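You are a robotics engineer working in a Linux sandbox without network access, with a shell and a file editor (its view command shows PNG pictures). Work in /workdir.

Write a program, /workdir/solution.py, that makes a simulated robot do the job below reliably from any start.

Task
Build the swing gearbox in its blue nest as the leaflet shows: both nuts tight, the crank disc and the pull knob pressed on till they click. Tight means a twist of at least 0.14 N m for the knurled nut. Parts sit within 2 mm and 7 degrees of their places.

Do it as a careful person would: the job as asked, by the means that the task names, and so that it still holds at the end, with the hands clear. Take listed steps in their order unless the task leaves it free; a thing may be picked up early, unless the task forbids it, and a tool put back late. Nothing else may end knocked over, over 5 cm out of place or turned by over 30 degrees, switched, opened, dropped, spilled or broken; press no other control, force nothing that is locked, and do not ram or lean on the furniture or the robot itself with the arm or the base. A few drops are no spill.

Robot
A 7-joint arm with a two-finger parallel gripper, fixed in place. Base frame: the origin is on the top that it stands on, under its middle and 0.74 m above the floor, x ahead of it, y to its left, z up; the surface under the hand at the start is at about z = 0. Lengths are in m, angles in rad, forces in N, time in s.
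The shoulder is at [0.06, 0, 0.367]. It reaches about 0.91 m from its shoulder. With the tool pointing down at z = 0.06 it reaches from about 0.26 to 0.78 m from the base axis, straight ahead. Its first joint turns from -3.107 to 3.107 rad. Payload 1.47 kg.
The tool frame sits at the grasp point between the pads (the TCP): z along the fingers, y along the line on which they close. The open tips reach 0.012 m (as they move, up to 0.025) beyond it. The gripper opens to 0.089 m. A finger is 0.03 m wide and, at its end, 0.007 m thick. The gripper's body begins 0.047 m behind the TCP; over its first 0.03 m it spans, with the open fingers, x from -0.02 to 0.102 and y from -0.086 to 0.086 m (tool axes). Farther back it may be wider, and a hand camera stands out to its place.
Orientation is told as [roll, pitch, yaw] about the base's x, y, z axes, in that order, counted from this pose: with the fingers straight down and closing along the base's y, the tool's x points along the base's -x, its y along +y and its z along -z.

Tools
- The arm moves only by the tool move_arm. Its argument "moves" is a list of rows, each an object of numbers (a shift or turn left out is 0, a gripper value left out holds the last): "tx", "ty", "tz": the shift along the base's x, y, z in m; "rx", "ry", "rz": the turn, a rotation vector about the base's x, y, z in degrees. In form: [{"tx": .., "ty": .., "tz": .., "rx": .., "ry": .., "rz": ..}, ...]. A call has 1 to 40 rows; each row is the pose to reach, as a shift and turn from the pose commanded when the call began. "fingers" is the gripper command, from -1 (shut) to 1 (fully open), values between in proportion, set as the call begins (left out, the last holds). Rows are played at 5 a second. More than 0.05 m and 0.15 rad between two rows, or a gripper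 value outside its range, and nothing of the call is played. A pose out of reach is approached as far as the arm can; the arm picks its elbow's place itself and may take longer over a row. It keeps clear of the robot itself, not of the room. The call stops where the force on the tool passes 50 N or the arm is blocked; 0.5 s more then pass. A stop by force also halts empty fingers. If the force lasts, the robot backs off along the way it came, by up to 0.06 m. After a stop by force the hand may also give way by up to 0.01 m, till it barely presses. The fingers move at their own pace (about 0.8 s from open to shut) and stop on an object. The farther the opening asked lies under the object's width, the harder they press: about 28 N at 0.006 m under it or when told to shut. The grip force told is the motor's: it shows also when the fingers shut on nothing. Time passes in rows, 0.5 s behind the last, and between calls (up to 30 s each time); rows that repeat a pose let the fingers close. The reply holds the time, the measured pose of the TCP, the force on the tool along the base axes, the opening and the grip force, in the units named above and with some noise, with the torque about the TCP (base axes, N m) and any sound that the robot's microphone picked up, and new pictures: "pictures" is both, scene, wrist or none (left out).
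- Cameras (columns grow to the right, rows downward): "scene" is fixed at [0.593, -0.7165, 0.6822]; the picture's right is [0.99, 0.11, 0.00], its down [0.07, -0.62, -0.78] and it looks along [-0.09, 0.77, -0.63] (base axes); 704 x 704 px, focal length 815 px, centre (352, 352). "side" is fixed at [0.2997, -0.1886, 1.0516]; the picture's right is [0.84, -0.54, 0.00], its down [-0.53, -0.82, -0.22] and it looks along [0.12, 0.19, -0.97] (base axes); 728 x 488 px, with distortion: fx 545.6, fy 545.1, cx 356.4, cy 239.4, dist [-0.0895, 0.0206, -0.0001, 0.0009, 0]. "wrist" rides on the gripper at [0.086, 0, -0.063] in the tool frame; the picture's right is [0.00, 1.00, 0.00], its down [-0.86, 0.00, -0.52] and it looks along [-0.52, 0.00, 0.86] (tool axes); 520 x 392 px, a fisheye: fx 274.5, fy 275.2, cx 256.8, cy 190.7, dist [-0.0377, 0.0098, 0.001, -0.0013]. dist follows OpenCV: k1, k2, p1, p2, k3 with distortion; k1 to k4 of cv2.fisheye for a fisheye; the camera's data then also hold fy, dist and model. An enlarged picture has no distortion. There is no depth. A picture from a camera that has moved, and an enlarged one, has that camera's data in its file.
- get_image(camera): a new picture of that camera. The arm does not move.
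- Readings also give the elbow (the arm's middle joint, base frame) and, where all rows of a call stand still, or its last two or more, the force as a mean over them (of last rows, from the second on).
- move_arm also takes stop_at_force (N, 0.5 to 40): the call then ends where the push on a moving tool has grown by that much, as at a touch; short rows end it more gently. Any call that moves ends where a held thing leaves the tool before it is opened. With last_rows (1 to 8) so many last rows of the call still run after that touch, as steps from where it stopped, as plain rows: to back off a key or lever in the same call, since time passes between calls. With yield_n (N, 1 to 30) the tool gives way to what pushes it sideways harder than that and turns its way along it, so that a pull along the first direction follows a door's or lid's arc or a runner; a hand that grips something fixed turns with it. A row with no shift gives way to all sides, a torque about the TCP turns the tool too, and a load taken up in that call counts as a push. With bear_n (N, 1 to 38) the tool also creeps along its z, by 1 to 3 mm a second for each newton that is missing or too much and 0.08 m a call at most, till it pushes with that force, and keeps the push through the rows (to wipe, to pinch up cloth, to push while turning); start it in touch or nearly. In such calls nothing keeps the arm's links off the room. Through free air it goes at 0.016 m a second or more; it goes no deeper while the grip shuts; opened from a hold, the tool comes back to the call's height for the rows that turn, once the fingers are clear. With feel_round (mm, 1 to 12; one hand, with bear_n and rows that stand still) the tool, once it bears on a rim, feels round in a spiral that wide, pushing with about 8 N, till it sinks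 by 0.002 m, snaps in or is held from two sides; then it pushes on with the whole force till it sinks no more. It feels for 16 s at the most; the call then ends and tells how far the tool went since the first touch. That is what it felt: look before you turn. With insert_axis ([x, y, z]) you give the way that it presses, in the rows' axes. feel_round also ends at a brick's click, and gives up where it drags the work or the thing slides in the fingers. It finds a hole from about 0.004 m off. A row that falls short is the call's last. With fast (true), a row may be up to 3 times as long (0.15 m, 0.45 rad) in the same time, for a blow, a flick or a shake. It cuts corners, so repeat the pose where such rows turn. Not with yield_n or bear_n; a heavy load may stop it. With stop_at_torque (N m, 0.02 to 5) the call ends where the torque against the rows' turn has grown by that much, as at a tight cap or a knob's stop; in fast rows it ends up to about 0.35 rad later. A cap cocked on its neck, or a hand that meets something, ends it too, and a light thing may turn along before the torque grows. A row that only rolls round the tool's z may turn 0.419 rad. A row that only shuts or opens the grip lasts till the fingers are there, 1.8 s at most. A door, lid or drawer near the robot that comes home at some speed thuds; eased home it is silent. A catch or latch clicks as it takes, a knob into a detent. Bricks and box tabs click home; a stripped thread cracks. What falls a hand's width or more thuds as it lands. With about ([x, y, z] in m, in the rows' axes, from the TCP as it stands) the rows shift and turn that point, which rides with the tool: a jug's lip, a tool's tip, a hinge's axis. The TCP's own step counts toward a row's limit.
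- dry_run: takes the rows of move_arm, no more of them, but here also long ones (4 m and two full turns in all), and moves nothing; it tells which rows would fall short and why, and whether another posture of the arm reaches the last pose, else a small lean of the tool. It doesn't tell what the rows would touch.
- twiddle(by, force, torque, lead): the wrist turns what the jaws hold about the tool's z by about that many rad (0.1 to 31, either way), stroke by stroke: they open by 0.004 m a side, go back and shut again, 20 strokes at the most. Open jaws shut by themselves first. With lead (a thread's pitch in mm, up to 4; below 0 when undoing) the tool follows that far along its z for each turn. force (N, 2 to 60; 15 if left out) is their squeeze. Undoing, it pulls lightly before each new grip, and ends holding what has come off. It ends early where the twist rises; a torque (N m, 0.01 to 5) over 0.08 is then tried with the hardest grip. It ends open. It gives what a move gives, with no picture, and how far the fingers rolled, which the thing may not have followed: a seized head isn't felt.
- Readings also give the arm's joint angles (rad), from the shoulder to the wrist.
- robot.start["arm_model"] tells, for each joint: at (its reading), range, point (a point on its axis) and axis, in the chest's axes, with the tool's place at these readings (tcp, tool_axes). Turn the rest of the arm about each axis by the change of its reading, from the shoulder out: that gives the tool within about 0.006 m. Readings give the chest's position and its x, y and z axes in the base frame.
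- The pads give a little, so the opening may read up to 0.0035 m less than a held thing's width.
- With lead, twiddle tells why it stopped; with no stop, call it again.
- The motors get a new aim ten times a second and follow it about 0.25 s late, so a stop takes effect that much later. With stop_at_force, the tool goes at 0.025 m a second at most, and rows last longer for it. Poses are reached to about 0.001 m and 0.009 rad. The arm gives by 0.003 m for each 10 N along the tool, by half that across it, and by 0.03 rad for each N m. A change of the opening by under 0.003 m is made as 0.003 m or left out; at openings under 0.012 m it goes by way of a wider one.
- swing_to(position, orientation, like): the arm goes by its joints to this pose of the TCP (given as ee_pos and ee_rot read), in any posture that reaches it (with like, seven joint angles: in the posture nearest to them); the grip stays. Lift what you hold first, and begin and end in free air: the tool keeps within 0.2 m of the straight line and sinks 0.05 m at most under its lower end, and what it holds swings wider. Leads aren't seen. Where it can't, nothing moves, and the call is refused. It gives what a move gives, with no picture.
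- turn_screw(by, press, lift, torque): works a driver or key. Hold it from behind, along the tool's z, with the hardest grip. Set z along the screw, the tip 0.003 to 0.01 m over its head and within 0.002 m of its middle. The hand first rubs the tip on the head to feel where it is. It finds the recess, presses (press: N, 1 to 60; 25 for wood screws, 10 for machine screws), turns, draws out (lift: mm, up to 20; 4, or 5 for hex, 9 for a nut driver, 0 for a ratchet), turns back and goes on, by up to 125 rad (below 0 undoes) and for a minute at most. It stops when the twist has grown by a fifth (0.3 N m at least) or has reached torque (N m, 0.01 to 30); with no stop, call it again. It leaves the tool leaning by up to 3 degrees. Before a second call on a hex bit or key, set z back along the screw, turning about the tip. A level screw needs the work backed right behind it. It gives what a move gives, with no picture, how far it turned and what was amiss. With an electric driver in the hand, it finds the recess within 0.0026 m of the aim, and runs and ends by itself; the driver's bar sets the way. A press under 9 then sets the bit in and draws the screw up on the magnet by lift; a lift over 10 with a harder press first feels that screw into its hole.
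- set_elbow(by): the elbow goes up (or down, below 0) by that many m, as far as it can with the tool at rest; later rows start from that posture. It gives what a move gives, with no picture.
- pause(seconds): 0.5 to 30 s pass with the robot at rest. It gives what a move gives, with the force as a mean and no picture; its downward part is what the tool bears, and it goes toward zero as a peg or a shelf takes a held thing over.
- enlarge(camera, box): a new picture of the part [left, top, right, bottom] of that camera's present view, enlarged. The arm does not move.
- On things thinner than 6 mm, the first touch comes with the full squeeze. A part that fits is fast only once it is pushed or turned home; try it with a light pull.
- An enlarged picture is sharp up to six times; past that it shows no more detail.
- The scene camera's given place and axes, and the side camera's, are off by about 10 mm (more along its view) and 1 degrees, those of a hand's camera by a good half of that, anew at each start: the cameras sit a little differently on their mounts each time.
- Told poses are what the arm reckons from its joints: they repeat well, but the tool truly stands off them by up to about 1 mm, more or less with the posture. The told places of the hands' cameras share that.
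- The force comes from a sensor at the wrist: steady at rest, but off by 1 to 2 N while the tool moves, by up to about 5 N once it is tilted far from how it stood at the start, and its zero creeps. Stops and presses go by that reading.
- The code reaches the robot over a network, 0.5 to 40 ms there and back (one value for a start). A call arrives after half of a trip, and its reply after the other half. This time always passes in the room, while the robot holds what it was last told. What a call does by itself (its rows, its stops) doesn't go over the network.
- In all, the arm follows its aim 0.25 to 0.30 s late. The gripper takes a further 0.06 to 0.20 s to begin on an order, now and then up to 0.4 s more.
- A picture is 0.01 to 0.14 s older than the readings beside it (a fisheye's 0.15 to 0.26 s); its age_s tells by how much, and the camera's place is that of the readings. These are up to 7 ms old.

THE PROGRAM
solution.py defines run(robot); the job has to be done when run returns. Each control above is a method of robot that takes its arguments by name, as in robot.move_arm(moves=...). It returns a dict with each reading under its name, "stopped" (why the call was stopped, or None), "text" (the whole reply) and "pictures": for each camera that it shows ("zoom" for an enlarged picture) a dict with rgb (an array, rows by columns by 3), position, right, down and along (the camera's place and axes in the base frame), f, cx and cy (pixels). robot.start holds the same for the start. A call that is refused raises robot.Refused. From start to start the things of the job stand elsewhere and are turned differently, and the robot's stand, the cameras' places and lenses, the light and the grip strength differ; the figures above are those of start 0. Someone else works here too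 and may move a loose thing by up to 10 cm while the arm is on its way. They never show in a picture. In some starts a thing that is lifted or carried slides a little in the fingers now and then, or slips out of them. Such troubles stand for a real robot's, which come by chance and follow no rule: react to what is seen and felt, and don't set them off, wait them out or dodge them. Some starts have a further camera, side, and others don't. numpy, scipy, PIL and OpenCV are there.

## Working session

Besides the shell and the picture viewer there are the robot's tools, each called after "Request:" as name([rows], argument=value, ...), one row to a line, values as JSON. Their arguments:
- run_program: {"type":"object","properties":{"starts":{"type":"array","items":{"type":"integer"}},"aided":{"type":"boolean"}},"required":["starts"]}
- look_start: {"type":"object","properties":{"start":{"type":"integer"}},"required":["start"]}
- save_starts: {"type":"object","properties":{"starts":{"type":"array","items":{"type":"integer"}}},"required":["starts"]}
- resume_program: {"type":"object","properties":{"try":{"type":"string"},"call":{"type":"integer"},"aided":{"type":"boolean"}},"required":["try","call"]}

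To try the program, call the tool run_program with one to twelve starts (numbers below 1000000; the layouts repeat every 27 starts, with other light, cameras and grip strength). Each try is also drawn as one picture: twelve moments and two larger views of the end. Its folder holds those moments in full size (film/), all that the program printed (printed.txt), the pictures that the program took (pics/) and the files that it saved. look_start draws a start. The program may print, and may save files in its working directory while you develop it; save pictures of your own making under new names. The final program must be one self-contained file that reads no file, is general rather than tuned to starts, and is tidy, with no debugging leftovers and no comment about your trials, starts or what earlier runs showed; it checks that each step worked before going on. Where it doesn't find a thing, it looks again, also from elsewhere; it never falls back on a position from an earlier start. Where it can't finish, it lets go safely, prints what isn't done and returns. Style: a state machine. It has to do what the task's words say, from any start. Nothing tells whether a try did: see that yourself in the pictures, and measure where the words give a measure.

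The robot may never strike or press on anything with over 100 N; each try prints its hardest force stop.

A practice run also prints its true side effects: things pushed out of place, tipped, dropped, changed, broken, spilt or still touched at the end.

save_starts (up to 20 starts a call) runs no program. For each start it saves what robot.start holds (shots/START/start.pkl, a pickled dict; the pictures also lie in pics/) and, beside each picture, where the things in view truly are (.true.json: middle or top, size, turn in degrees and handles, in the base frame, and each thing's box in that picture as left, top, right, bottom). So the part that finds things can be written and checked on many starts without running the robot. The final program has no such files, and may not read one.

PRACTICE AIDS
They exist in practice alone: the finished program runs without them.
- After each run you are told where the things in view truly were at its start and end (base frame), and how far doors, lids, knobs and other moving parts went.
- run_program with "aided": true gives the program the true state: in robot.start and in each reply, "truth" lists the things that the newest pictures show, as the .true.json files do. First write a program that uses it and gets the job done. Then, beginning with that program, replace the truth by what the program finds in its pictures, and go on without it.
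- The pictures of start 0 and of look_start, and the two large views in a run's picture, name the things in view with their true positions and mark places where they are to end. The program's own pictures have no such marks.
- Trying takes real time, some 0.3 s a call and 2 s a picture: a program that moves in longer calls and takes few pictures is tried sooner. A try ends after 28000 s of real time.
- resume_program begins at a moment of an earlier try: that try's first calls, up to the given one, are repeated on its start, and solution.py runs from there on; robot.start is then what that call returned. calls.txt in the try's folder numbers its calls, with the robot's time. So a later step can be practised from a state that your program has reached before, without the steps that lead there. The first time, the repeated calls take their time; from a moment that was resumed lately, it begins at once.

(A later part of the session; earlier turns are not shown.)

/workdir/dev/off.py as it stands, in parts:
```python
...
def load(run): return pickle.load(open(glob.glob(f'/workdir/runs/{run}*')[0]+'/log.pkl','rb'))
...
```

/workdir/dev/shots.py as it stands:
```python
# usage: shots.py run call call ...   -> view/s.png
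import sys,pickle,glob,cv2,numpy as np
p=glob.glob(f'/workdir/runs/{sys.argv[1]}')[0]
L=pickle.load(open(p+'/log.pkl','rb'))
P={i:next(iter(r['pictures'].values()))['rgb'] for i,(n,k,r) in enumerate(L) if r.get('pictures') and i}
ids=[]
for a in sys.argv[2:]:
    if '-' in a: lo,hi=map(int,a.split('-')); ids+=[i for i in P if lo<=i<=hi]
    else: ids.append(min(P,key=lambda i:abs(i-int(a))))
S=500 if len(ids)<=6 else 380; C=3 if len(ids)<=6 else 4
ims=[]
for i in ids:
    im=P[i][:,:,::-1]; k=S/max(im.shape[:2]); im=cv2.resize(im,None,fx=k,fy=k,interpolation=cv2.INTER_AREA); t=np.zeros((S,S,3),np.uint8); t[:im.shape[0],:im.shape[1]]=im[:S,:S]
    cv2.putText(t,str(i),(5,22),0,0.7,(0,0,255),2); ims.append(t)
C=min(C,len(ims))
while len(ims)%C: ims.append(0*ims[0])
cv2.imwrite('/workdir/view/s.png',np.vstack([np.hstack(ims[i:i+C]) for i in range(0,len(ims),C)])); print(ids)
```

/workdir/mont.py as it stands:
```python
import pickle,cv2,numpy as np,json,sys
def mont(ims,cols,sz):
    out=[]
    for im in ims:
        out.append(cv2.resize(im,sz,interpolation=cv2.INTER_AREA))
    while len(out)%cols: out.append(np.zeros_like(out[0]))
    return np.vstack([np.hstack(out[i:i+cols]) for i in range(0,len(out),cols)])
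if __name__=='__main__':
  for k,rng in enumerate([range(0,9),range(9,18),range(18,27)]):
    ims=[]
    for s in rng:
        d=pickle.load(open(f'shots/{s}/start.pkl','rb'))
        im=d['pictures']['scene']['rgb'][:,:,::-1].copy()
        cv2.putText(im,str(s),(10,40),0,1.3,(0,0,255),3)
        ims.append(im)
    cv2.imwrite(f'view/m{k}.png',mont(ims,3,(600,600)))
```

```bash
cd /workdir && grep -n -E "STEP|TROUBLE|identify|heard|check|held" runs/015_start75/debug.txt | cut -c1-230 | sed -n 1,90p; cat dev/r4.py; cat dev/off.py
```

```text
15:STEP steel worm
19:identify steel worm [[0.68, 0.87], [0.72, 0.86]] 2 0.68 0.87 [0.296 0.176 0.012] 0
25:identify steel worm [[0.7, 0.83], [0.71, 0.83]] 2 0.7 0.83 [0.296 0.176 0.012] 0
35:held [(np.float64(0.77), array([0.6, 0.1, 0.3]), array([ 0. ,  0. , -0.5])), (np.float64(0.78), array([ 1. ,  0.2, -0.1]), array([ 0. , -0. , -0.5]))]
46:STATE check
49:check 0.77 [ 0.1  0.1 -0.2] 1.8 False
51:STEP black crank gear
55:identify black crank gear [[0.66, 0.73], [0.69, 0.73], [0.69, 0.72]] 3 0.69 0.73 [0.509 0.026 0.021] 0
61:identify black crank gear [[0.65, 0.72], [0.65, 0.71]] 2 0.65 0.72 [0.509 0.026 0.019] 0
72:held [(np.float64(0.64), array([-0.2, -0. ,  0.6]), array([ 0. , -0.7,  0. ])), (np.float64(0.65), array([-0.2, -0. ,  0.6]), array([ 0. , -0.9,  0. ]))]
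83:STATE check
86:check 0.66 [-0.3  0.2  0.1] 0.5 False
88:STEP yellow idler gear
92:identify yellow idler gear [[0.7, 0.99], [0.71, 0.99]] 2 0.7 0.99 [0.178 0.162 0.011] 0
98:identify yellow idler gear [[0.67, 0.92], [0.68, 0.92]] 2 0.67 0.92 [0.179 0.163 0.011] 0
105:  #72 swing  t93.5 w146 c10 p[0.3653, 0.1008, 0.0893] r[-0.   -0.14 -2.17] F[-0.4, 1.7, -0.6] o0.0044 g0.2  the held thing left the tool; the commanded pose is now the measured one  dq 0.65
106:TROUBLE stopped on the way: the held thing left the tool; the commanded pose is now the measured one
116:identify yellow idler gear [[0.32, 0.84], [0.39, 0.84]] 2 0.32 0.84 [0.369 0.079 0.016] 0
122:identify yellow idler gear [[0.27, 0.58], [0.3, 0.59], [0.49, 0.94]] 39 0.49 0.94 [0.371 0.077 0.021] 37
128:identify yellow idler gear [[0.22, 0.46], [0.26, 0.61], [0.42, 0.94]] 39 0.42 0.94 [0.37  0.077 0.02 ] 34
139:held [(np.float64(0.48), array([-0.1, -0. , -0.1]), array([0. , 0.3, 0. ])), (np.float64(0.49), array([ 2.8, -0. , -2.3]), array([-0. ,  0.1, -0. ]))]
149:held [(np.float64(0.46), array([0.3, 0.3, 0.2]), array([-0. , -0.2, -0. ])), (np.float64(0.46), array([0.1, 0.3, 0.4]), array([-0. , -0.3, -0. ]))]
150:  #103 move_3 {'bear_n': 8, 'feel_round': 3, 'insert_axis': [0, 0, -1]} t149.7 w255 c28 p[0.4507, -0.0628, 0.053] r[ 0.    0.   -1.87] F[-0.2, 0.0, -0.3] o0.0132 g20.8 {'mean force': [-1.1, -0.6, 7.61]} stopped in row 3: it sa
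153:held [(np.float64(0.46), array([-0.3,  0.1, -0. ]), array([ 0. , -0.4,  0. ])), (np.float64(0.45), array([ 2.8,  0.2, -2.5]), array([ 0.1,  3.2, -0.1]))]
154:TROUBLE the yellow idler gear did not go into its place
161:held [(np.float64(0.51), array([-0.3, -0.4,  0.1]), array([ 0. , -0.1,  0. ])), (np.float64(0.51), array([-0.6, -0.4,  0.4]), array([ 0. , -0.2,  0. ]))]
172:STATE check
175:check 0.5 [0.1 0.8 3.5] 1.3 False
179:check 0.49 [-0.3 -0.4  3.4] 0.3 False
183:check 0.57 [-0.   0.5  3.5] 1.1 False
187:check 0.43 [ 0.6 -0.1  3.3] 0.4 False
188:TROUBLE the yellow idler gear does not sit in its place
198:identify yellow idler gear [[0.5, 0.49], [0.53, 0.49], [0.37, 0.48]] 39 0.5 0.49 [ 0.448 -0.072  0.022] 0
203:identify yellow idler gear [[0.5, 0.48], [0.52, 0.47], [0.3, 0.47]] 39 0.5 0.48 [ 0.448 -0.072  0.026] 0
213:held [(np.float64(0.49), array([ 1.9,  0.1, -1.6]), array([ 0. ,  1.3, -0. ])), (np.float64(0.52), array([ 2.1,  0.1, -2.2]), array([ 0.,  0., -0.]))]
223:held [(np.float64(0.53), array([-0.6,  0.1, -0.8]), array([ 0. , -0.3, -0. ])), (np.float64(0.53), array([-0.5,  0.1, -0.6]), array([ 0. ,  1.4, -0. ]))]
224:  #152 move_3 {'bear_n': 8, 'feel_round': 3, 'insert_axis': [0, 0, -1]} t226.1 w413 c41 p[0.4512, -0.0634, 0.0522] r[ 0.   -0.03  1.27] F[-0.4, 0.2, 0.0] o0.0132 g21.5 {'mean force': [-2.82, -1.35, 6.41]} stopped in row 3: it 
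227:held [(np.float64(0.55), array([ 0.5, -0.1, -0. ]), array([ 0.,  0., -0.])), (np.float64(0.55), array([ 0.5, -0.1, -0.1]), array([ 0. ,  0.1, -0. ]))]
228:TROUBLE the yellow idler gear did not go into its place
235:held [(np.float64(0.52), array([ 0.1,  0. , -0.4]), array([ 0. ,  0.1, -0. ])), (np.float64(0.52), array([ 0.1,  0. , -0.4]), array([ 0. ,  0.2, -0. ]))]
245:held [(np.float64(0.54), array([0.1, 0.3, 0.4]), array([ 0., -0., -0.])), (np.float64(0.54), array([0.1, 0.3, 0.4]), array([ 0. , -0.1, -0. ]))]
249:held [(np.float64(0.52), array([-0.1, -0.4,  0.4]), array([-0. ,  0.6,  0. ])), (np.float64(0.53), array([-0.1, -0.4,  0.4]), array([ 0. ,  0.6, -0. ]))]
250:TROUBLE the yellow idler gear did not go into its place
258:held [(np.float64(0.51), array([-0. ,  0.1, -0.3]), array([ 0. ,  0.2, -0. ])), (np.float64(0.52), array([-0.1,  0. , -0.6]), array([ 0. , -1.4, -0. ]))]
269:held [(np.float64(0.53), array([ 0.1, -0. , -0. ]), array([ 0. , -0.5, -0. ])), (np.float64(0.52), array([ 0.2, -0. ,  0.2]), array([ 0. ,  1.1, -0. ]))]
270:  #182 move_3 {'bear_n': 8, 'feel_round': 3, 'insert_axis': [0, 0, -1]} t271.6 w561 c43 p[0.4511, -0.0623, 0.0522] r[ 0.01 -0.04  1.25] F[-0.8, -0.7, 0.4] o0.0132 g21.4 {'mean force': [-2.3, -1.44, 4.68]} stopped in row 3: it 
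273:held [(np.float64(0.55), array([ 0.2, -0.1, -0.3]), array([ 0. ,  0.5, -0. ])), (np.float64(0.55), array([ 0.3, -0.1, -0.4]), array([ 0. ,  0.7, -0. ]))]
274:TROUBLE the yellow idler gear did not go into its place
279:held [(np.float64(0.53), array([-0.,  0., -0.]), array([ 0. ,  0.4, -0. ])), (np.float64(0.53), array([-0. ,  0.1, -0.1]), array([ 0. ,  0.5, -0. ]))]
290:identify yellow idler gear [[0.6, 1.0], [0.68, 1.0], [0.68, 1.0]] 3 0.68 1.0 [ 0.36  -0.153  0.013] 3
295:identify yellow idler gear [[0.5, 0.99], [0.6, 0.97]] 2 0.5 0.99 [ 0.36  -0.153  0.012] 0
306:held [(np.float64(0.52), array([ 0.9,  0.1, -1.9]), array([-0. , -0.1, -0. ])), (np.float64(0.53), array([ 1.1,  0.1, -2. ]), array([-0. ,  0.1,  0. ]))]
316:held [(np.float64(0.54), array([ 0.4, -0.1,  0. ]), array([ 0. ,  1.3, -0. ])), (np.float64(0.55), array([ 0.5, -0.1, -0.1]), array([ 0. ,  1.6, -0. ]))]
317:  #216 move_3 {'bear_n': 8, 'feel_round': 3, 'insert_axis': [0, 0, -1]} t315.6 w671 c45 p[0.4515, -0.063, 0.0517] r[ 0.   -0.    1.27] F[-0.6, 0.0, -0.5] o0.0132 g21.5 {'mean force': [-2.28, -2.23, 7.45]} stopped in row 3: it 
320:held [(np.float64(0.54), array([-0.1,  0.2, -0.6]), array([ 0. ,  0.4, -0. ])), (np.float64(0.54), array([-0.2,  0.2, -0.8]), array([ 0. , -1.3, -0. ]))]
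321:TROUBLE the yellow idler gear did not go into its place
328:held [(np.float64(0.53), array([ 0.1, -0.1,  0.3]), array([ 0. ,  0.2, -0. ])), (np.float64(0.53), array([ 0. , -0.1,  0.1]), array([ 0. , -1.5, -0. ]))]
339:held [(np.float64(0.54), array([-0.1, -0.1,  0.1]), array([ 0., -0., -0.])), (np.float64(0.54), array([-0.1, -0.1,  0.1]), array([ 0. , -0.1, -0. ]))]
340:  #231 move_3 {'bear_n': 8, 'feel_round': 3, 'insert_axis': [0, 0, -1]} t332.4 w738 c45 p[0.4497, -0.0626, 0.0523] r[-0.01 -0.02  1.26] F[-0.4, -0.3, 0.1] o0.0132 g21.1 {'mean force': [-1.45, -0.27, 5.04]} stopped in row 3: it
343:held [(np.float64(0.54), array([0.1, 0.2, 0.2]), array([ 0. , -0.1, -0. ])), (np.float64(0.55), array([-0. ,  0.2, -0.1]), array([ 0., -2., -0.]))]
344:TROUBLE the yellow idler gear did not go into its place
349:held [(np.float64(0.53), array([ 0.1, -0.3, -0.3]), array([ 0. ,  0.1, -0. ])), (np.float64(0.54), array([ 0. , -0.3, -0.6]), array([ 0. , -1.6, -0. ]))]
CASES={0.456: [(26, [0.2377, -0.2736, 0.0899], [0.007, 0.206, 2.557], [-1.658, 0.171, 0.511, 2.89, -0.302, -0.077, -0.272], {'position': [0.20884178739998863, -0.08712640450723567, 0.07995569494946606], 'orientation': [0.0012022967029371445, 0.002001140917043731, 1.4936788559684877], 'like': [-0.7371179881531051, 0.17671062707169757, 0.3245514494050797, 2.7748936493166547, 2.8550860577822283, -0.20772948658132181, -1.6304323622163253]}), (27, [0.2377, -0.2736, 0.0899], [0.007, 0.206, 2.557], [-1.658, 0.171, 0.511, 2.89, -0.302, -0.077, -0.272], {'position': [0.20884178739998863, -0.08712640450723567, 0.07995569494946606], 'orientation': [0.0012022967029371445, 0.002001140917043731, 1.4936788559684877], 'like': [-0.291562708873109, 0.1775079733616516, -0.34873238326300776, 2.7751138136347917, -2.855157580449983, -0.20760750318252189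, -2.409676228326138]}), (29, [0.2966, -0.2519, 0.0997], [-0.002, 0.149, 2.023], [-0.686, 0.124, -0.159, 2.801, -0.253, 0.077, 0.527], {'position': [0.2091088016015748, -0.08372357385869998, 0.07900912210072837], 'orientation': [0.0014122587972563716, 0.176533941154416, 1.4936976453850375], 'like': [0.5004777292423852, 0.17672675354233633, -0.388215695042499, 2.9144401318781448, 2.3195957145996777, -0.1450060754669371, -0.5585401183702478]}), (70, [0.2713, -0.2312, 0.0899], [-0.038, -0.187, -0.3], [-1.475, 0.134, 0.525, 2.93, -0.208, -0.08, 2.695], {'position': [0.20885771309904796, -0.08719311591617732, 0.08035757409725156], 'orientation': [-0.0009955592440760164, -0.0019989560723479016, -1.650166436618802], 'like': [-0.7432722007810689, 0.17517570806945817, 0.33036807688266523, 2.7750255465917624, 2.855120601027604, -0.20924064835591838, 1.5129554416317745]}), (71, [0.2713, -0.2312, 0.0899], [-0.038, -0.187, -0.3], [-1.475, 0.134, 0.525, 2.93, -0.208, -0.08, 2.695], {'position': [0.20885771309904796, -0.08719311591617732, 0.08035757409725156], 'orientation': [-0.0009955592440760164, -0.0019989560723479016, -1.650166436618802], 'like': [-0.2868231794851363, 0.17595426495168337, -0.3537365104763918, 2.7752476479217827, -2.855190491205273, -0.20911860961708797, 0.7340029949301464]}), (110, [0.2513, -0.2262, 0.0893], [0.059, -0.106, -1.34], [0.223, 0.169, -0.831, 2.857, 1.082, 0.108, 2.812], {'position': [0.2090246777809595, -0.08400373566005546, 0.07876804715841035], 'orientation': [0.0017281265376598576, -0.17653265765910198, -1.6480768471132787], 'like': [0.5340622264003635, 0.18121918728560932, -0.42978017540022034, 2.910953874734658, 2.347042750619367, -0.13799595081569346, 2.5484261265153583]}), (111, [0.2513, -0.2262, 0.0893], [0.059, -0.106, -1.34], [0.223, 0.169,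 -0.831, 2.857, 1.082, 0.108, 2.812], {'position': [0.2603809824246401, -0.14946508206746267, 0.12417433269175238], 'orientation': [0.0287823667103011, -0.20521134631528248, -1.4931647540845878], 'like': [-0.28632098559841634, 0.08163781113166504, -0.012230807010287932, 2.6807555218015113, 2.555946284806624, -0.32737101658851386, 1.7430703185825398]}), (146, [0.2341, -0.1314, 0.0995], [-0.098, -0.063, -1.014], [-0.457, 0.19, 0.073, 2.649, 2.738, -0.335, 1.014], {'position': [0.19631560097717063, -0.09503142380982782, 0.09047730395778], 'orientation': [0.0, 0.0, -0.34906585039886573], 'like': [-1.0528423228585009, 0.126917599969846, 0.5609441870426934, 2.801197724268912, 2.8568154075634706, -0.2421879565421088, 0.13025189149741281]})], 0.4589: [(25, [0.2759, 0.2914, 0.0899], [0.133, -0.213, 0.281], [1.091, 0.215, -0.155, 2.817, -0.065, -0.136, -2.428], {'position': [0.2387969129640622, 0.1632893342733233, 0.08014991684154], 'orientation': [0.004119428938227365, -0.0020005057744978405, 2.423264379373512], 'like': [0.9372645588033506, 0.32106329827704294, -0.2823631925521447, 2.5286236800017123, -2.8548132537603235, -0.3204602045553598, -2.0279868040442173]}), (26, [0.2759, 0.2914, 0.0899], [0.133, -0.213, 0.281], [1.091, 0.215, -0.155, 2.817, -0.065, -0.136, -2.428], {'position': [0.2387969129640622, 0.1632893342733233, 0.08014991684154], 'orientation': [0.004119428938227365, -0.0020005057744978405, 2.423264379373512], 'like': [0.5305900831864226, 0.3216242261891061, 0.2912523825618399, 2.5286495034883862, 2.854834972266055, -0.3204072900748921, -1.3423738363434508]}), (145, [0.3834, 0.2125, 0.0947], [-0.054, -0.281, 1.029], [0.159, 0.26, 0.351, 2.756, -0.073, -0.127, 2.681], {'position': [0.2435769032287979, 0.13134604000442435, 0.08438720527111686], 'orientation': [-0.002977153463980753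, 0.002417993352706427, 1.0231764977679965], 'like': [0.4065920740820453, 0.27065716203062246, 0.3073061834157141, 2.592190191266303, 2.854977066358531, -0.3038362092862756, -0.04561005911886792]}), (148, [0.3834, 0.2125, 0.0947], [-0.054, -0.281, 1.029], [0.159, 0.26, 0.351, 2.756, -0.073, -0.127, 2.681], {'position': [0.2435040983114879, 0.13133273186781094, 0.08438720527111686], 'orientation': [-0.002977153463980753, 0.002417993352706427, 1.5467752733662952], 'like': [0.40811195455094246, 0.26888905268726854, 0.30601158878181456, 2.594117539287199, 2.854970597390163, -0.30144287216535937, -0.5687707327280457]}), (151, [0.2448, 0.2282, 0.1043], [-0.084, 0.299, -2.112], [0.564, 0.101, -0.087, 2.974, -1.025, -0.278, 0.468], {'position': [0.2435769032287979, 0.13134604000442435, 0.08438720527111686], 'orientation': [-0.002977153463980753, 0.002417993352706427, 1.0231764977679965], 'like': [0.8709596222879171, 0.2724035302924213, -0.334511762436951, 2.5921634984239934, -2.855049700084312, -0.30387971594986457, -0.7494416856146818]}), (154, [0.2451, 0.2283, 0.1046], [-0.084, 0.299, -2.114], [0.564, 0.099, -0.087, 2.974, -1.025, -0.276, 0.469], {'position': [0.28514950831741137, 0.25644692152351195, 0.07493839717444287], 'orientation': [0.0, -0.01745329251994332, -1.7453292519943293], 'like': [0.8646001670110416, 0.2315365553969373, -0.01318852257903864, 2.6893750459160706, -0.025735626216600978, 0.2357115758304484, -0.5195260627196889]}), (155, [0.2451, 0.2283, 0.1046], [-0.084, 0.299, -2.114], [0.564, 0.099, -0.087, 2.974, -1.025, -0.276, 0.469], {'position': [0.360934970297524, 0.1901566040795007, 0.07493839717444287], 'orientation': [0.0, -0.017453292519943098, -2.792526803190927], 'like': [0.5578297334176086, 0.26017717602094925, 0.004886512895450708, 2.637056206305372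, 0.00945501468408841, 0.2614357481316689, 0.20426876457295434]}), (223, [0.2824, 0.2836, 0.0939], [0.061, -0.244, 0.494], [1.21, 0.197, -0.257, 2.827, 0.049, -0.124, -2.728], {'position': [0.24388507083789795, 0.13132152488188156, 0.08451775946392046], 'orientation': [0.003173909692959942, 0.0003297754853288648, -2.9918820850659626], 'like': [0.4015333777408795, 0.27131443648049525, 0.31053366779633895, 2.5907226440747952, 2.8549876588693084, -0.30498992072949815, -2.3158139712799772]})]}
def run(robot):
    spy = Spy(robot); job = Job(spy); arm = job.arm
    job.start(); job.survey()
    def sw(p, o, like):
        try:
            r = spy.swing_to(position=list(p), orientation=list(o), **({} if like is None else {'like': list(like)})); arm.read(r); return np.round(r['joint angles'], 2)
        except spy.Refused as e: return 'REF'
    def up(): arm.line(shifted(arm.aimed, Z * (0.2 - arm.aimed[2, 3])))
    for i, p, o, q, k in CASES[round(robot.start['ee_pos'][0], 4)]:
        up(); a = sw(np.array(p) * [1, 1, 0] + 0.2 * Z, o, q); a = sw(p, o, q)
        print(i, 'start', a, 'wanted', np.round(q, 2)); print('    ->', sw(k['position'], k['orientation'], k['like']), 'wanted', np.round(k['like'], 2))
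    nest = job.bench.nest.pose[:3, 3]; d = outward(nest)
    up(); print(sw(SHOULDER * [1, 1, 0] + 0.36 * d + 0.2 * Z, [0, 0, 0], [np.arctan2(d[1], d[0]), 0.1, 0, 2.6, 0, 0.4, 0]))
    for r in np.arange(0.34, 0.14, -0.02):
        T = pose(SHOULDER * [1, 1, 0] + r * d + 0.1 * Z) @ DOWN
        print(round(r, 2), arm.line(T), np.round(arm.q, 2), round(gap_between(T, arm.tool) / MM), round(twist_between(T, arm.tool) / DEG))
    spy.save()
import pickle,time,glob,sys,json
sys.path.insert(0,'/workdir')
for f in sorted(glob.glob('/workdir/src/[a-z]_*.py')): exec(compile(open(f).read(),f,'exec'))
from mont import mont
np.set_printoptions(precision=2,suppress=True,linewidth=170)
def load(run): return pickle.load(open(glob.glob(f'/workdir/runs/{run}*')[0]+'/log.pkl','rb'))
def draw(view,bodies,blockers=(),k=2,txt=None,im=None,col=(255,0,255)):
    if im is None: im=cv2.resize(view.rgb[:,:,::-1],None,fx=k,fy=k,interpolation=cv2.INTER_CUBIC)
    for b in bodies:
        T=inverse(view.eye)@b.pose
        e=Edges(view,b,list(bodies)+list(blockers),[T,T])
        for p in e.pixels: cv2.circle(im,tuple(np.int32((p+0.5)*k*16-8)),int(k*10),col,-1,cv2.LINE_AA,4)
    if txt: cv2.putText(im,txt,(5,14*k),0,0.45*k,(0,0,255),2)
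    return im
def tool_of(r): return pose(r[0])@frame(*r[1].T,(0,0,0))
class Refused(Exception): pass
class Replay:
    """gives logged replies in order"""
    Refused=Refused
    def __init__(s,L,i=0): s.L=L; s.i=i; s.start=L[0][2]
    def __getattr__(s,name):
        def call(**kw):
            s.i+=1
            if s.i>=len(s.L): raise StopIteration
            n,k,r=s.L[s.i]
            assert n==name,(s.i,n,name)
            if 'refused' in r: raise Refused(r['refused'])
            return r
        return call
def runs(pre): return sorted(glob.glob(f'/workdir/runs/{pre}*/'),key=lambda p:(p.split('_start')[0],int(p.split('_start')[1][:-1])))
def loadp(p): return pickle.load(open(p+'log.pkl','rb'))
def pics(L): return [(i,n,next(iter(r['pictures'].values()))) for i,(n,k,r) in enumerate(L) if n in('get_image','enlarge') and 'pictures' in r]
def views(L,eyes):
    V=[]
    for i,(n,k,r) in enumerate(L):
        if 'ee_pos' in r: eyes.arm.read(r)
        if n in('get_image','enlarge') and 'pictures' in r:
            cam=k['camera']; c=next(iter(r['pictures'].values()))
            v=eyes.on_hand(View(c,eyes.lens.mat)) if cam=='wrist' else View(c,eyes.first[cam].mat)
            v.i=i; v.tag=k.get('tag'); v.truth=r.get('truth'); V.append(v)
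    return V
def calibrated(p):
    """job after an offline survey, and all its views"""
    L=loadp(p); j=Job(Replay(L)); eyes=j.eyes
    V=views(L,eyes); wide=[V[0],V[2]]; close=[V[1],V[3],V[4]]
    eyes.trim_by_fingers([eyes.lens,*wide,V[4]]); eyes.retrim(eyes.trim,close); N=[]
    for v in close:
        g=find_nest([v]) if v is not V[4] else N[-1]
        if N and g[:3,0]@N[0][:3,0]<0: g=g@flat(0,0,0,np.pi)
        N.append(fit_body(Body(NEST,g),[v],(4*MM,4*MM,3*MM),(0.6*DEG,0.6*DEG,2*DEG))[0].pose)
    nest=eyes.trim_by_nest(close,N); eyes.retrim(eyes.trim,[v for v in V if hasattr(v,'tool')]+[eyes.lens])
    j.plate=max([fit_body(Body(PLATE,nest@flat(0,0,0,a)),close,(0.7*MM,0.7*MM,0.2*MM),(0,0,0.6*DEG),[Body(NEST,nest)]) for a in(0,np.pi)],key=lambda r:r[1])[0]
    if j.plate.pose[:3,0]@nest[:3,0]<0: nest=nest@flat(0,0,0,np.pi)
    j.nest=Body(NEST,nest); j.fence_off(wide,nest); j.overview=wide
    return j,V
def debug(*a): pass
```

View /workdir/start0/pics/000_scene.png

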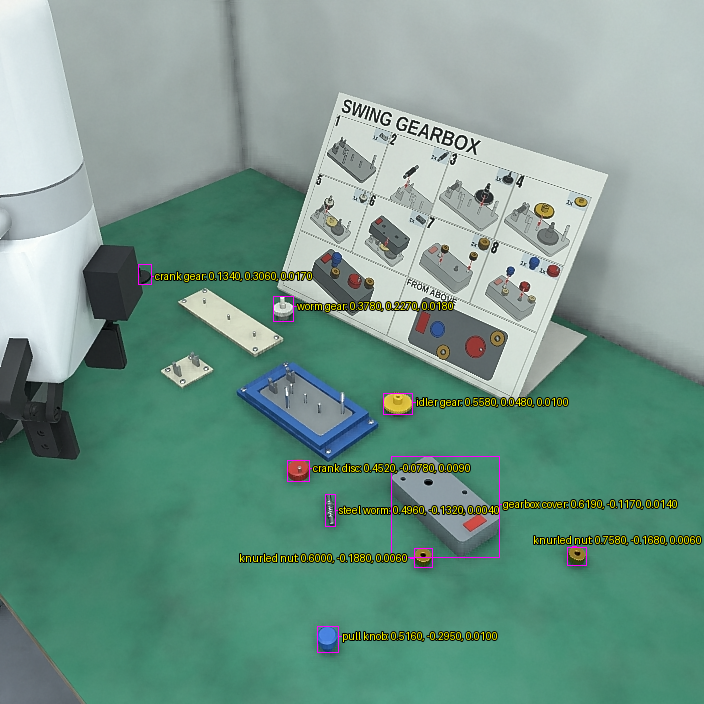

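```bash
cd /workdir && sed -n 104,140p runs/015_start75/debug.txt | cut -c1-200; python dev/shots.py 015_start75 75-95
```

```text
STATE carry
  #72 swing  t93.5 w146 c10 p[0.3653, 0.1008, 0.0893] r[-0.   -0.14 -2.17] F[-0.4, 1.7, -0.6] o0.0044 g0.2  the held thing left the tool; the commanded pose is now the measured one  dq 0.65
TROUBLE stopped on the way: the held thing left the tool; the commanded pose is now the measured one
STATE recover
  #73 move_1 {'fingers': -0.721} t94.5 w148 c10 p[0.3631, 0.1031, 0.089] r[-0.   -0.14 -2.17] F[-0.1, -0.5, -0.2] o0.0124 g0.1 {'mean force': [-0.21, -0.29, -0.2]}  
STATE find
STATE look_round
  #74 swing  t95.9 w149 c10 p[0.3878, 0.1077, 0.2467] r[-0.    0.   -2.79] F[-0.5, -0.2, -0.4] o0.0124 g0.1    dq 0.01
  #76 get_image
STATE find
  #77 swing  t98.4 w153 c11 p[0.3193, 0.0762, 0.1369] r[-0.    0.   -3.14] F[0.0, -0.2, -0.2] o0.0124 g0.1    dq 0.04
  #79 enlarge
identify yellow idler gear [[0.32, 0.84], [0.39, 0.84]] 2 0.32 0.84 [0.369 0.079 0.016] 0
STATE approach
  #80 move_1 {'fingers': -0.528} t101.0 w156 c11 p[0.3194, 0.0763, 0.137] r[-0.    0.   -3.14] F[-0.3, 0.0, -0.2] o0.0212 g0.0 {'mean force': [-0.05, -0.05, -0.29]}  
  #81 swing  t102.3 w158 c11 p[0.3588, 0.0753, 0.0698] r[ 0.    0.   -2.75] F[0.0, -0.6, -0.4] o0.0212 g0.0    dq 0.03
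grip 0.012 0 1.12 1.63 [ 0.248  0.189 -0.001  2.81  -0.001  0.143 -0.142]
  #83 enlarge
identify yellow idler gear [[0.27, 0.58], [0.3, 0.59], [0.49, 0.94]] 39 0.49 0.94 [0.371 0.077 0.021] 37
STATE approach
  #84 swing  t112.6 w176 c19 p[0.3781, 0.044, 0.0876] r[-0.24 -0.17 -2.59] F[-0.2, -0.6, -1.0] o0.0212 g0.0    dq 0.00
  #85 swing  t114.0 w178 c19 p[0.4066, 0.0523, 0.0753] r[-0.65  0.01 -2.42] F[0.0, -0.5, -1.0] o0.0212 g0.0    dq 0.01
grip 0.012 0 1.12 3.39 [-0.218  0.491  0.13   2.261  0.473  0.939 -1.192]
  #87 enlarge
identify yellow idler gear [[0.22, 0.46], [0.26, 0.61], [0.42, 0.94]] 39 0.42 0.94 [0.37  0.077 0.02 ] 34
STATE grasp
  #88 move_1  t124.2 w197 c28 p[0.4038, 0.0528, 0.0757] r[-0.58  0.01 -2.43] F[-0.3, -0.9, -0.9] o0.0212 g0.1   
  #89 move_9 {'stop_at_force': 3.5} t126.6 w200 c28 p[0.3876, 0.073, 0.042] r[-0.58  0.01 -2.43] F[-0.7, -0.9, -0.8] o0.0212 g0.2   
  #90 move_1 {'fingers': -0.91} t127.8 w202 c28 p[0.3877, 0.0731, 0.042] r[-0.58  0.01 -2.43] F[-0.7, -0.9, -0.6] o0.0132 g21.5 {'mean force': [-0.63, -0.97, -0.72]}  
  #91 move_4 {'stop_at_force': 12} t129.9 w205 c28 p[0.3876, 0.0721, 0.0793] r[-0.58  0.01 -2.43] F[-0.2, -0.4, -0.9] o0.0132 g21.4   
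STATE carry
  #92 swing  t131.0 w207 c28 p[0.4171, -0.0065, 0.0999] r[-0.27  0.04 -2.17] F[-0.2, -0.3, -0.6] o0.0132 g21.5    dq 0.04
  #93 swing  t132.1 w209 c28 p[0.4514, -0.0613, 0.0906] r[ 0.    0.   -1.88] F[-0.3, 0.2, -0.3] o0.0132 g21.8    dq 0.01
STATE aim
  #95 enlarge
held [(np.float64(0.48), array([-0.1, -0. , -0.1]), array([0. , 0.3, 0. ])), (np.float64(0.49), array([ 2.8, -0. , -2.3]), array([-0. ,  0.1, -0. ]))]
  #96 enlarge
[76, 79, 83, 87, 95]
```

View /workdir/view/s.png

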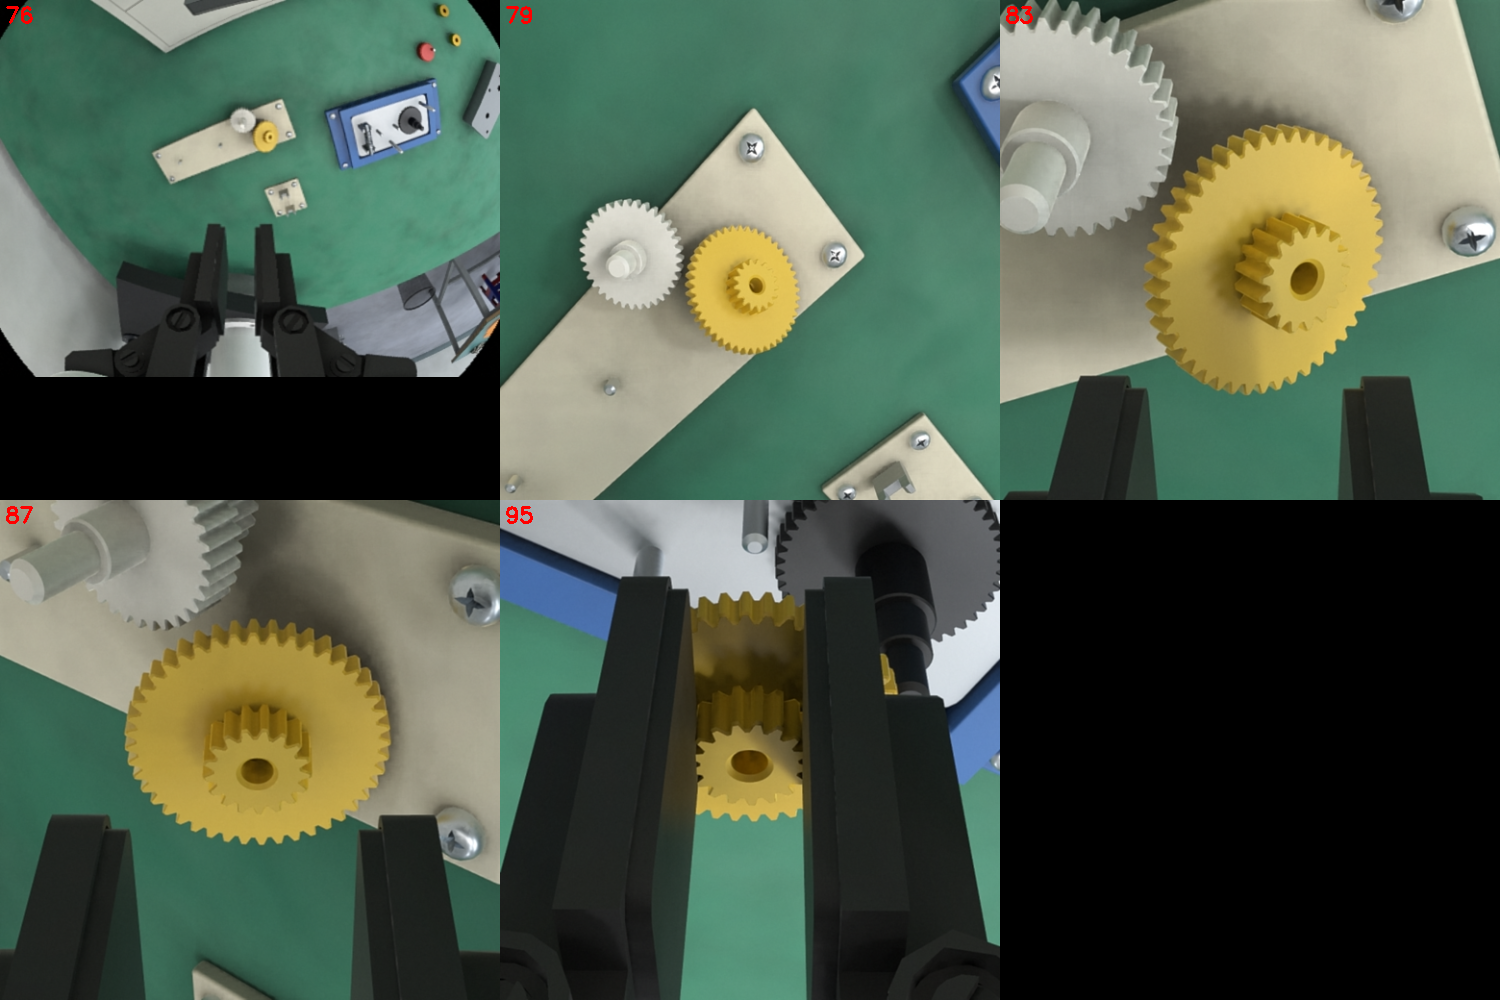

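```bash
cd /workdir && for d in runs/01[1-5]_*; do [ -f $d/debug.txt ] || continue; awk -v d=$d '/^STEP/{s=$0} /left the tool|slipped out/{ if($0 ~ /#/){print d, s; print "    ", substr($0,1,150); n=2} } /^identify/{ if(n>0){print "      ", $0; n--} }' $d/debug.txt; done; cat runs/015_start75/printed.txt | head -40; ls runs/015_start75 runs/015_start75/pics | head -20
```

```text
runs/013_start58 STEP pull knob
       #205 move_1  t538.8 w1559 c31 p[0.5518, 0.2118, 0.0919] r[ 0.    0.   -0.14] F[-0.6, -0.1, -0.8] o0.0 g20.1  stopped in row 1: the held thing left t
       identify crank disc [[0.88, 0.98], [0.89, 0.98]] 2 0.88 0.98 [0.326 0.006 0.009] 0
       identify crank disc [[0.81, 0.98], [0.84, 0.98]] 2 0.81 0.98 [0.326 0.006 0.009] 0
runs/013_start62 STEP yellow idler gear
       #190 swing  t239.5 w478 c18 p[0.2732, -0.2381, 0.0871] r[ 0.01 -0.02  0.57] F[-0.2, 4.7, -3.4] o0.0 g22.5  the held thing left the tool; the command
       identify yellow idler gear [[0.72, 1.0], [0.74, 1.0]] 2 0.72 1.0 [ 0.264 -0.283  0.011] 0
       identify yellow idler gear [[0.72, 0.93], [0.73, 0.93], [0.73, 0.93]] 3 0.73 0.93 [ 0.263 -0.283  0.012] 1
runs/013_start62 STEP knurled nut
       #408 move_8 {'stop_at_force': 3.5} t587.9 w1347 c45 p[0.1924, -0.3021, 0.0586] r[0.   0.07 0.35] F[-0.8, 0.2, -0.6] o0.0 g22.4  stopped in row 4: th
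runs/013_start67 STEP knurled nut
       #173 move_4 {'stop_at_force': 12} t227.0 w474 c30 p[0.66, 0.2687, 0.0665] r[0.   0.06 2.92] F[-0.1, 0.0, 0.2] o0.0 g22.1  stopped in row 4: the held
       identify knurled nut [[0.76, 0.95], [0.84, 0.94]] 2 0.76 0.95 [0.661 0.268 0.006] 0
       identify knurled nut [[0.73, 0.89], [0.74, 0.89]] 2 0.73 0.89 [0.661 0.268 0.007] 0
runs/013_start68 STEP steel worm
       #31 move_8 {'stop_at_force': 3.5} t40.8 w76 c4 p[0.3119, 0.2413, 0.0641] r[-0.   -0.    3.06] F[0.2, 0.1, -0.3] o0.0269 g1.4  stopped in row 1: the 
       identify steel worm [[0.26, 0.25], [0.24, 0.29], [0.23, 0.28]] 3 0.24 0.29 [0.102 0.344 0.007] 13
       identify steel worm [[0.29, 0.38], [0.3, 0.35]] 2 0.29 0.38 [0.571 0.118 0.004] 0
runs/013_start70 STEP pull knob
       #219 move_1  t540.3 w1571 c22 p[0.3088, 0.287, 0.0917] r[-0.    0.    2.09] F[-0.1, -0.3, -0.3] o0.0 g22.6  stopped in row 1: the held thing left th
       identify crank disc [[0.84, 0.98], [0.86, 0.98]] 2 0.84 0.98 [0.37  0.2   0.009] 0
       identify crank disc [[0.83, 0.98], [0.83, 0.98]] 2 0.83 0.98 [0.37  0.201 0.009] 0
runs/013_start73 STEP pull knob
       #233 move_1  t559.6 w1644 c36 p[0.4535, 0.3066, 0.0922] r[-0.    0.    2.95] F[0.5, 0.0, -0.1] o0.0 g20.4  stopped in row 1: the held thing left the
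       identify crank disc [[0.8, 0.98], [0.81, 0.98]] 2 0.8 0.98 [0.255 0.155 0.01 ] 0
       identify crank disc [[0.79, 0.96], [0.79, 0.96]] 2 0.79 0.96 [0.255 0.155 0.009] 0
runs/013_start79 STEP black crank gear
       #46 swing  t54.5 w104 c5 p[0.3862, -0.0551, 0.0964] r[ 0.   -0.    2.03] F[0.1, 0.3, -0.1] o0.0 g22.4  the held thing left the tool; the commanded p
       identify black crank gear [[0.54, 0.82], [0.61, 0.79]] 2 0.54 0.82 [ 0.396 -0.035  0.019] 0
       identify black crank gear [[0.57, 0.77], [0.58, 0.76]] 2 0.57 0.77 [ 0.396 -0.036  0.019] 0
runs/013_start79 STEP pull knob
       #225 move_1  t549.0 w1605 c36 p[0.3165, -0.0949, 0.0905] r[ 0.  -0.  -2.5] F[0.6, 0.3, -0.7] o0.0 g20.6  stopped in row 1: the held thing left the t
       identify crank disc [[0.87, 0.98], [0.88, 0.98]] 2 0.87 0.98 [ 0.501 -0.314  0.009] 0
       identify crank disc [[0.84, 0.98], [0.85, 0.98]] 2 0.84 0.98 [ 0.501 -0.314  0.01 ] 0
runs/015_start58 STEP crank disc
       #266 move_1  t645.0 w1705 c40 p[0.5201, 0.17, 0.0764] r[-0.01 -0.01  0.92] F[-0.7, -0.3, 0.0] o0.0108 g0.1  stopped in row 1: the held thing left th
runs/015_start62 STEP cover
       #122 swing  t152.9 w270 c24 p[0.3007, -0.3055, 0.0875] r[-0.03 -0.08  0.88] F[0.2, 3.0, -1.8] o0.0492 g0.0  the held thing left the tool; the comman
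       identify cover [[0.92, 0.93], [0.92, 0.93]] 2 0.92 0.93 [ 0.332 -0.384  0.014] 0
       identify cover [[0.89, 0.86], [0.89, 0.86]] 2 0.89 0.86 [ 0.332 -0.384  0.014] 0
runs/015_start64 STEP crank disc
       #263 move_1  t648.3 w1683 c36 p[0.2591, 0.1258, 0.0807] r[ 0.02 -0.    0.51] F[-0.2, 0.4, 0.2] o0.0112 g0.0  stopped in row 1: the held thing left t
runs/015_start67 STEP cover
       #174 move_4 {'stop_at_force': 12} t230.3 w436 c26 p[0.4292, 0.0799, 0.0761] r[ 0.    0.05 -2.01] F[0.0, -0.2, 0.1] o0.0471 g0.0  stopped in row 4: t
       identify cover [[0.93, 0.95], [0.94, 0.95]] 2 0.93 0.95 [0.433 0.086 0.014] 0
       identify cover [[0.89, 0.92], [0.89, 0.92]] 2 0.89 0.92 [0.432 0.086 0.014] 0
runs/015_start67 STEP crank disc
       #332 move_2  t766.8 w1992 c48 p[0.7429, 0.0803, 0.0837] r[-0.   -0.    2.94] F[0.0, 0.3, 0.1] o0.0111 g0.1  stopped in row 2: the held thing left th
runs/015_start68 STEP steel worm
       #24 swing  t35.4 w50 c5 p[0.2775, 0.311, 0.084] r[ 0.    0.   -2.11] F[1.7, -1.3, -0.3] o0.0339 g0.1  the held thing left the tool; the commanded po
       identify steel worm [[0.78, 0.87], [0.82, 0.85]] 2 0.78 0.87 [0.268 0.322 0.006] 0
       identify steel worm [[0.72, 0.84], [0.73, 0.84]] 2 0.72 0.84 [0.269 0.322 0.006] 0
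runs/015_start68 STEP steel worm
       #40 swing  t55.3 w80 c7 p[0.2976, 0.2968, 0.086] r[-0.    0.   -2.42] F[0.6, -0.9, -0.3] o0.0339 g0.0  the held thing left the tool; the commanded p
       identify steel worm [[0.69, 0.83], [0.73, 0.81]] 2 0.69 0.83 [0.281 0.301 0.006] 0
       identify steel worm [[0.68, 0.82], [0.71, 0.82]] 2 0.68 0.82 [0.282 0.301 0.006] 0
runs/015_start68 STEP steel worm
       #58 swing  t76.0 w110 c9 p[0.2732, 0.3349, 0.0723] r[ 0.   -0.2  -3.09] F[-1.4, 0.9, 0.2] o0.0 g21.6  the held thing left the tool; the commanded po
       identify steel worm [[0.81, 0.87], [0.84, 0.86]] 2 0.81 0.87 [0.279 0.331 0.005] 0
       identify steel worm [[0.74, 0.85], [0.74, 0.85]] 2 0.74 0.85 [0.279 0.331 0.006] 0
runs/015_start68 STEP crank disc
       #312 move_1  t707.2 w1817 c34 p[0.3835, 0.2373, 0.083] r[-0.    0.    1.15] F[0.3, -0.2, 1.0] o0.0076 g0.2  stopped in row 1: the held thing left th
runs/015_start75 STEP yellow idler gear
       #72 swing  t93.5 w146 c10 p[0.3653, 0.1008, 0.0893] r[-0.   -0.14 -2.17] F[-0.4, 1.7, -0.6] o0.0044 g0.2  the held thing left the tool; the commande
       identify yellow idler gear [[0.32, 0.84], [0.39, 0.84]] 2 0.32 0.84 [0.369 0.079 0.016] 0
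       identify yellow idler gear [[0.27, 0.58], [0.3, 0.59], [0.49, 0.94]] 39 0.49 0.94 [0.371 0.077 0.021] 37
carry: stopped on the way: the held thing left the tool; the commanded pose is now the measured one
insert: the yellow idler gear did not go into its place
check: the yellow idler gear does not sit in its place
insert: the yellow idler gear did not go into its place
insert: the yellow idler gear did not go into its place
insert: the yellow idler gear did not go into its place
insert: the yellow idler gear did not go into its place
insert: the yellow idler gear did not go into its place
Not done: yellow idler gear, white gear, cover, knurled nut, knurled nut, pull knob, crank disc
calls 246 clock 347.6 wall 775 cpu 46
runs/015_start75:
cal.pkl
calls.txt
debug.txt
film
film.png
log.pkl
pics
printed.txt
solution.py

runs/015_start75/pics:
000_scene.json
000_scene.png
000_side.json
000_side.png
000_wrist.json
000_wrist.png
006_wrist.json
006_wrist.png
```

```bash
cd /workdir && python - <<'E'
import pickle
L=pickle.load(open('runs/015_start75/log.pkl','rb'))
for t in L[79][2]['truth']: print(t)
print(L[72][2]['text'])
print(L[73][2]['text'])
for i,(n,k,r) in enumerate(L):
    if 'heard' in r: print(i,n,r['heard'])
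E
```

```text
{'name': 'crank gear', 'centre': [0.465, -0.091, 0.031], 'size': [0.037, 0.037, 0.034], 'yaw': -124.0, 'tilt': 0, 'foot_top_z': [0.014, 0.048]}
{'name': 'idler gear', 'centre': [0.37, 0.078, 0.017], 'size': [0.035, 0.035, 0.019], 'yaw': 36.0, 'tilt': 142, 'foot_top_z': [-0.002, 0.036]}
{'name': 'worm gear', 'centre': [0.381, 0.109, 0.024], 'size': [0.027, 0.027, 0.036], 'yaw': -146.0, 'tilt': 0, 'foot_top_z': [0.006, 0.042]}
{'name': 'steel worm', 'centre': [0.418, -0.039, 0.028], 'size': [0.009, 0.042, 0.009], 'yaw': 132.0, 'tilt': 0, 'foot_top_z': [0.024, 0.033]}
{'name': 'gearbox cover', 'centre': [0.574, -0.227, 0.014], 'size': [0.116, 0.058, 0.027], 'yaw': -179.0, 'tilt': 0, 'foot_top_z': [0.0, 0.027]}
{'name': 'knurled nut', 'centre': [0.607, -0.112, 0.006], 'size': [0.017, 0.017, 0.012], 'yaw': 14.0, 'tilt': 0, 'foot_top_z': [0.0, 0.012]}
{'name': 'knurled nut', 'centre': [0.631, -0.075, 0.006], 'size': [0.017, 0.017, 0.012], 'yaw': 162.0, 'tilt': 0, 'foot_top_z': [0.0, 0.012]}
{'name': 'crank disc', 'centre': [0.561, -0.075, 0.009], 'size': [0.025, 0.025, 0.018], 'yaw': -24.0, 'tilt': 0, 'foot_top_z': [0.0, 0.018]}
{'name': 'pull knob', 'centre': [0.561, -0.357, 0.01], 'size': [0.019, 0.019, 0.02], 'yaw': 140.0, 'tilt': 0, 'foot_top_z': [0.0, 0.02]}
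{'name': 'gearbox plate', 'centre': [0.448, -0.072, 0.028], 'size': [0.116, 0.058, 0.039], 'yaw': -48.0, 'tilt': 0, 'foot_top_z': [0.008, 0.047]}
{'name': 'gearbox leaflet', 'centre': [0.642, 0.133, 0.133], 'size': [0.42, 0.193, 0.265], 'yaw': -47.0, 'tilt': 0, 'foot_top_z': [0.0, 0.265]}
clock: 93.5
ee_pos: [0.3653, 0.1008, 0.0893]
ee_rot: [-0.005, -0.143, -2.175]
wrist_force: [-0.4, 1.7, -0.6]
ft_torque: [-0.18, -0.02, 0.0]
opening: 0.0044
gripper_force: 0.2
joint angles: [0.407, 0.168, -0.063, 2.674, -0.164, 0.426, -0.468]
elbow: [0.1541, 0.0371, 0.6472]
chest position: [0.0002, -0.0, 0.367]
chest axes: [[1.0, -0.0003, 0.0], [0.0003, 1.0, 0.0], [0.0, 0.0, 1.0]]
stopped: the held thing left the tool; the commanded pose is now the measured one
clock: 94.5
ee_pos: [0.3631, 0.1031, 0.089]
ee_rot: [-0.005, -0.143, -2.171]
wrist_force: [-0.1, -0.5, -0.2]
mean force: [-0.21, -0.29, -0.2]
ft_torque: [0.06, -0.02, -0.02]
opening: 0.0124
gripper_force: 0.1
joint angles: [0.414, 0.166, -0.061, 2.677, -0.164, 0.426, -0.463]
elbow: [0.1531, 0.0371, 0.647]
joints allow a turn about the tool's z of: [4.363, -2.793]
chest position: [0.0001, 0.0001, 0.367]
chest axes: [[1.0, 0.0, 0.0], [0.0, 1.0, 0.0], [0.0, 0.0, 1.0]]
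```

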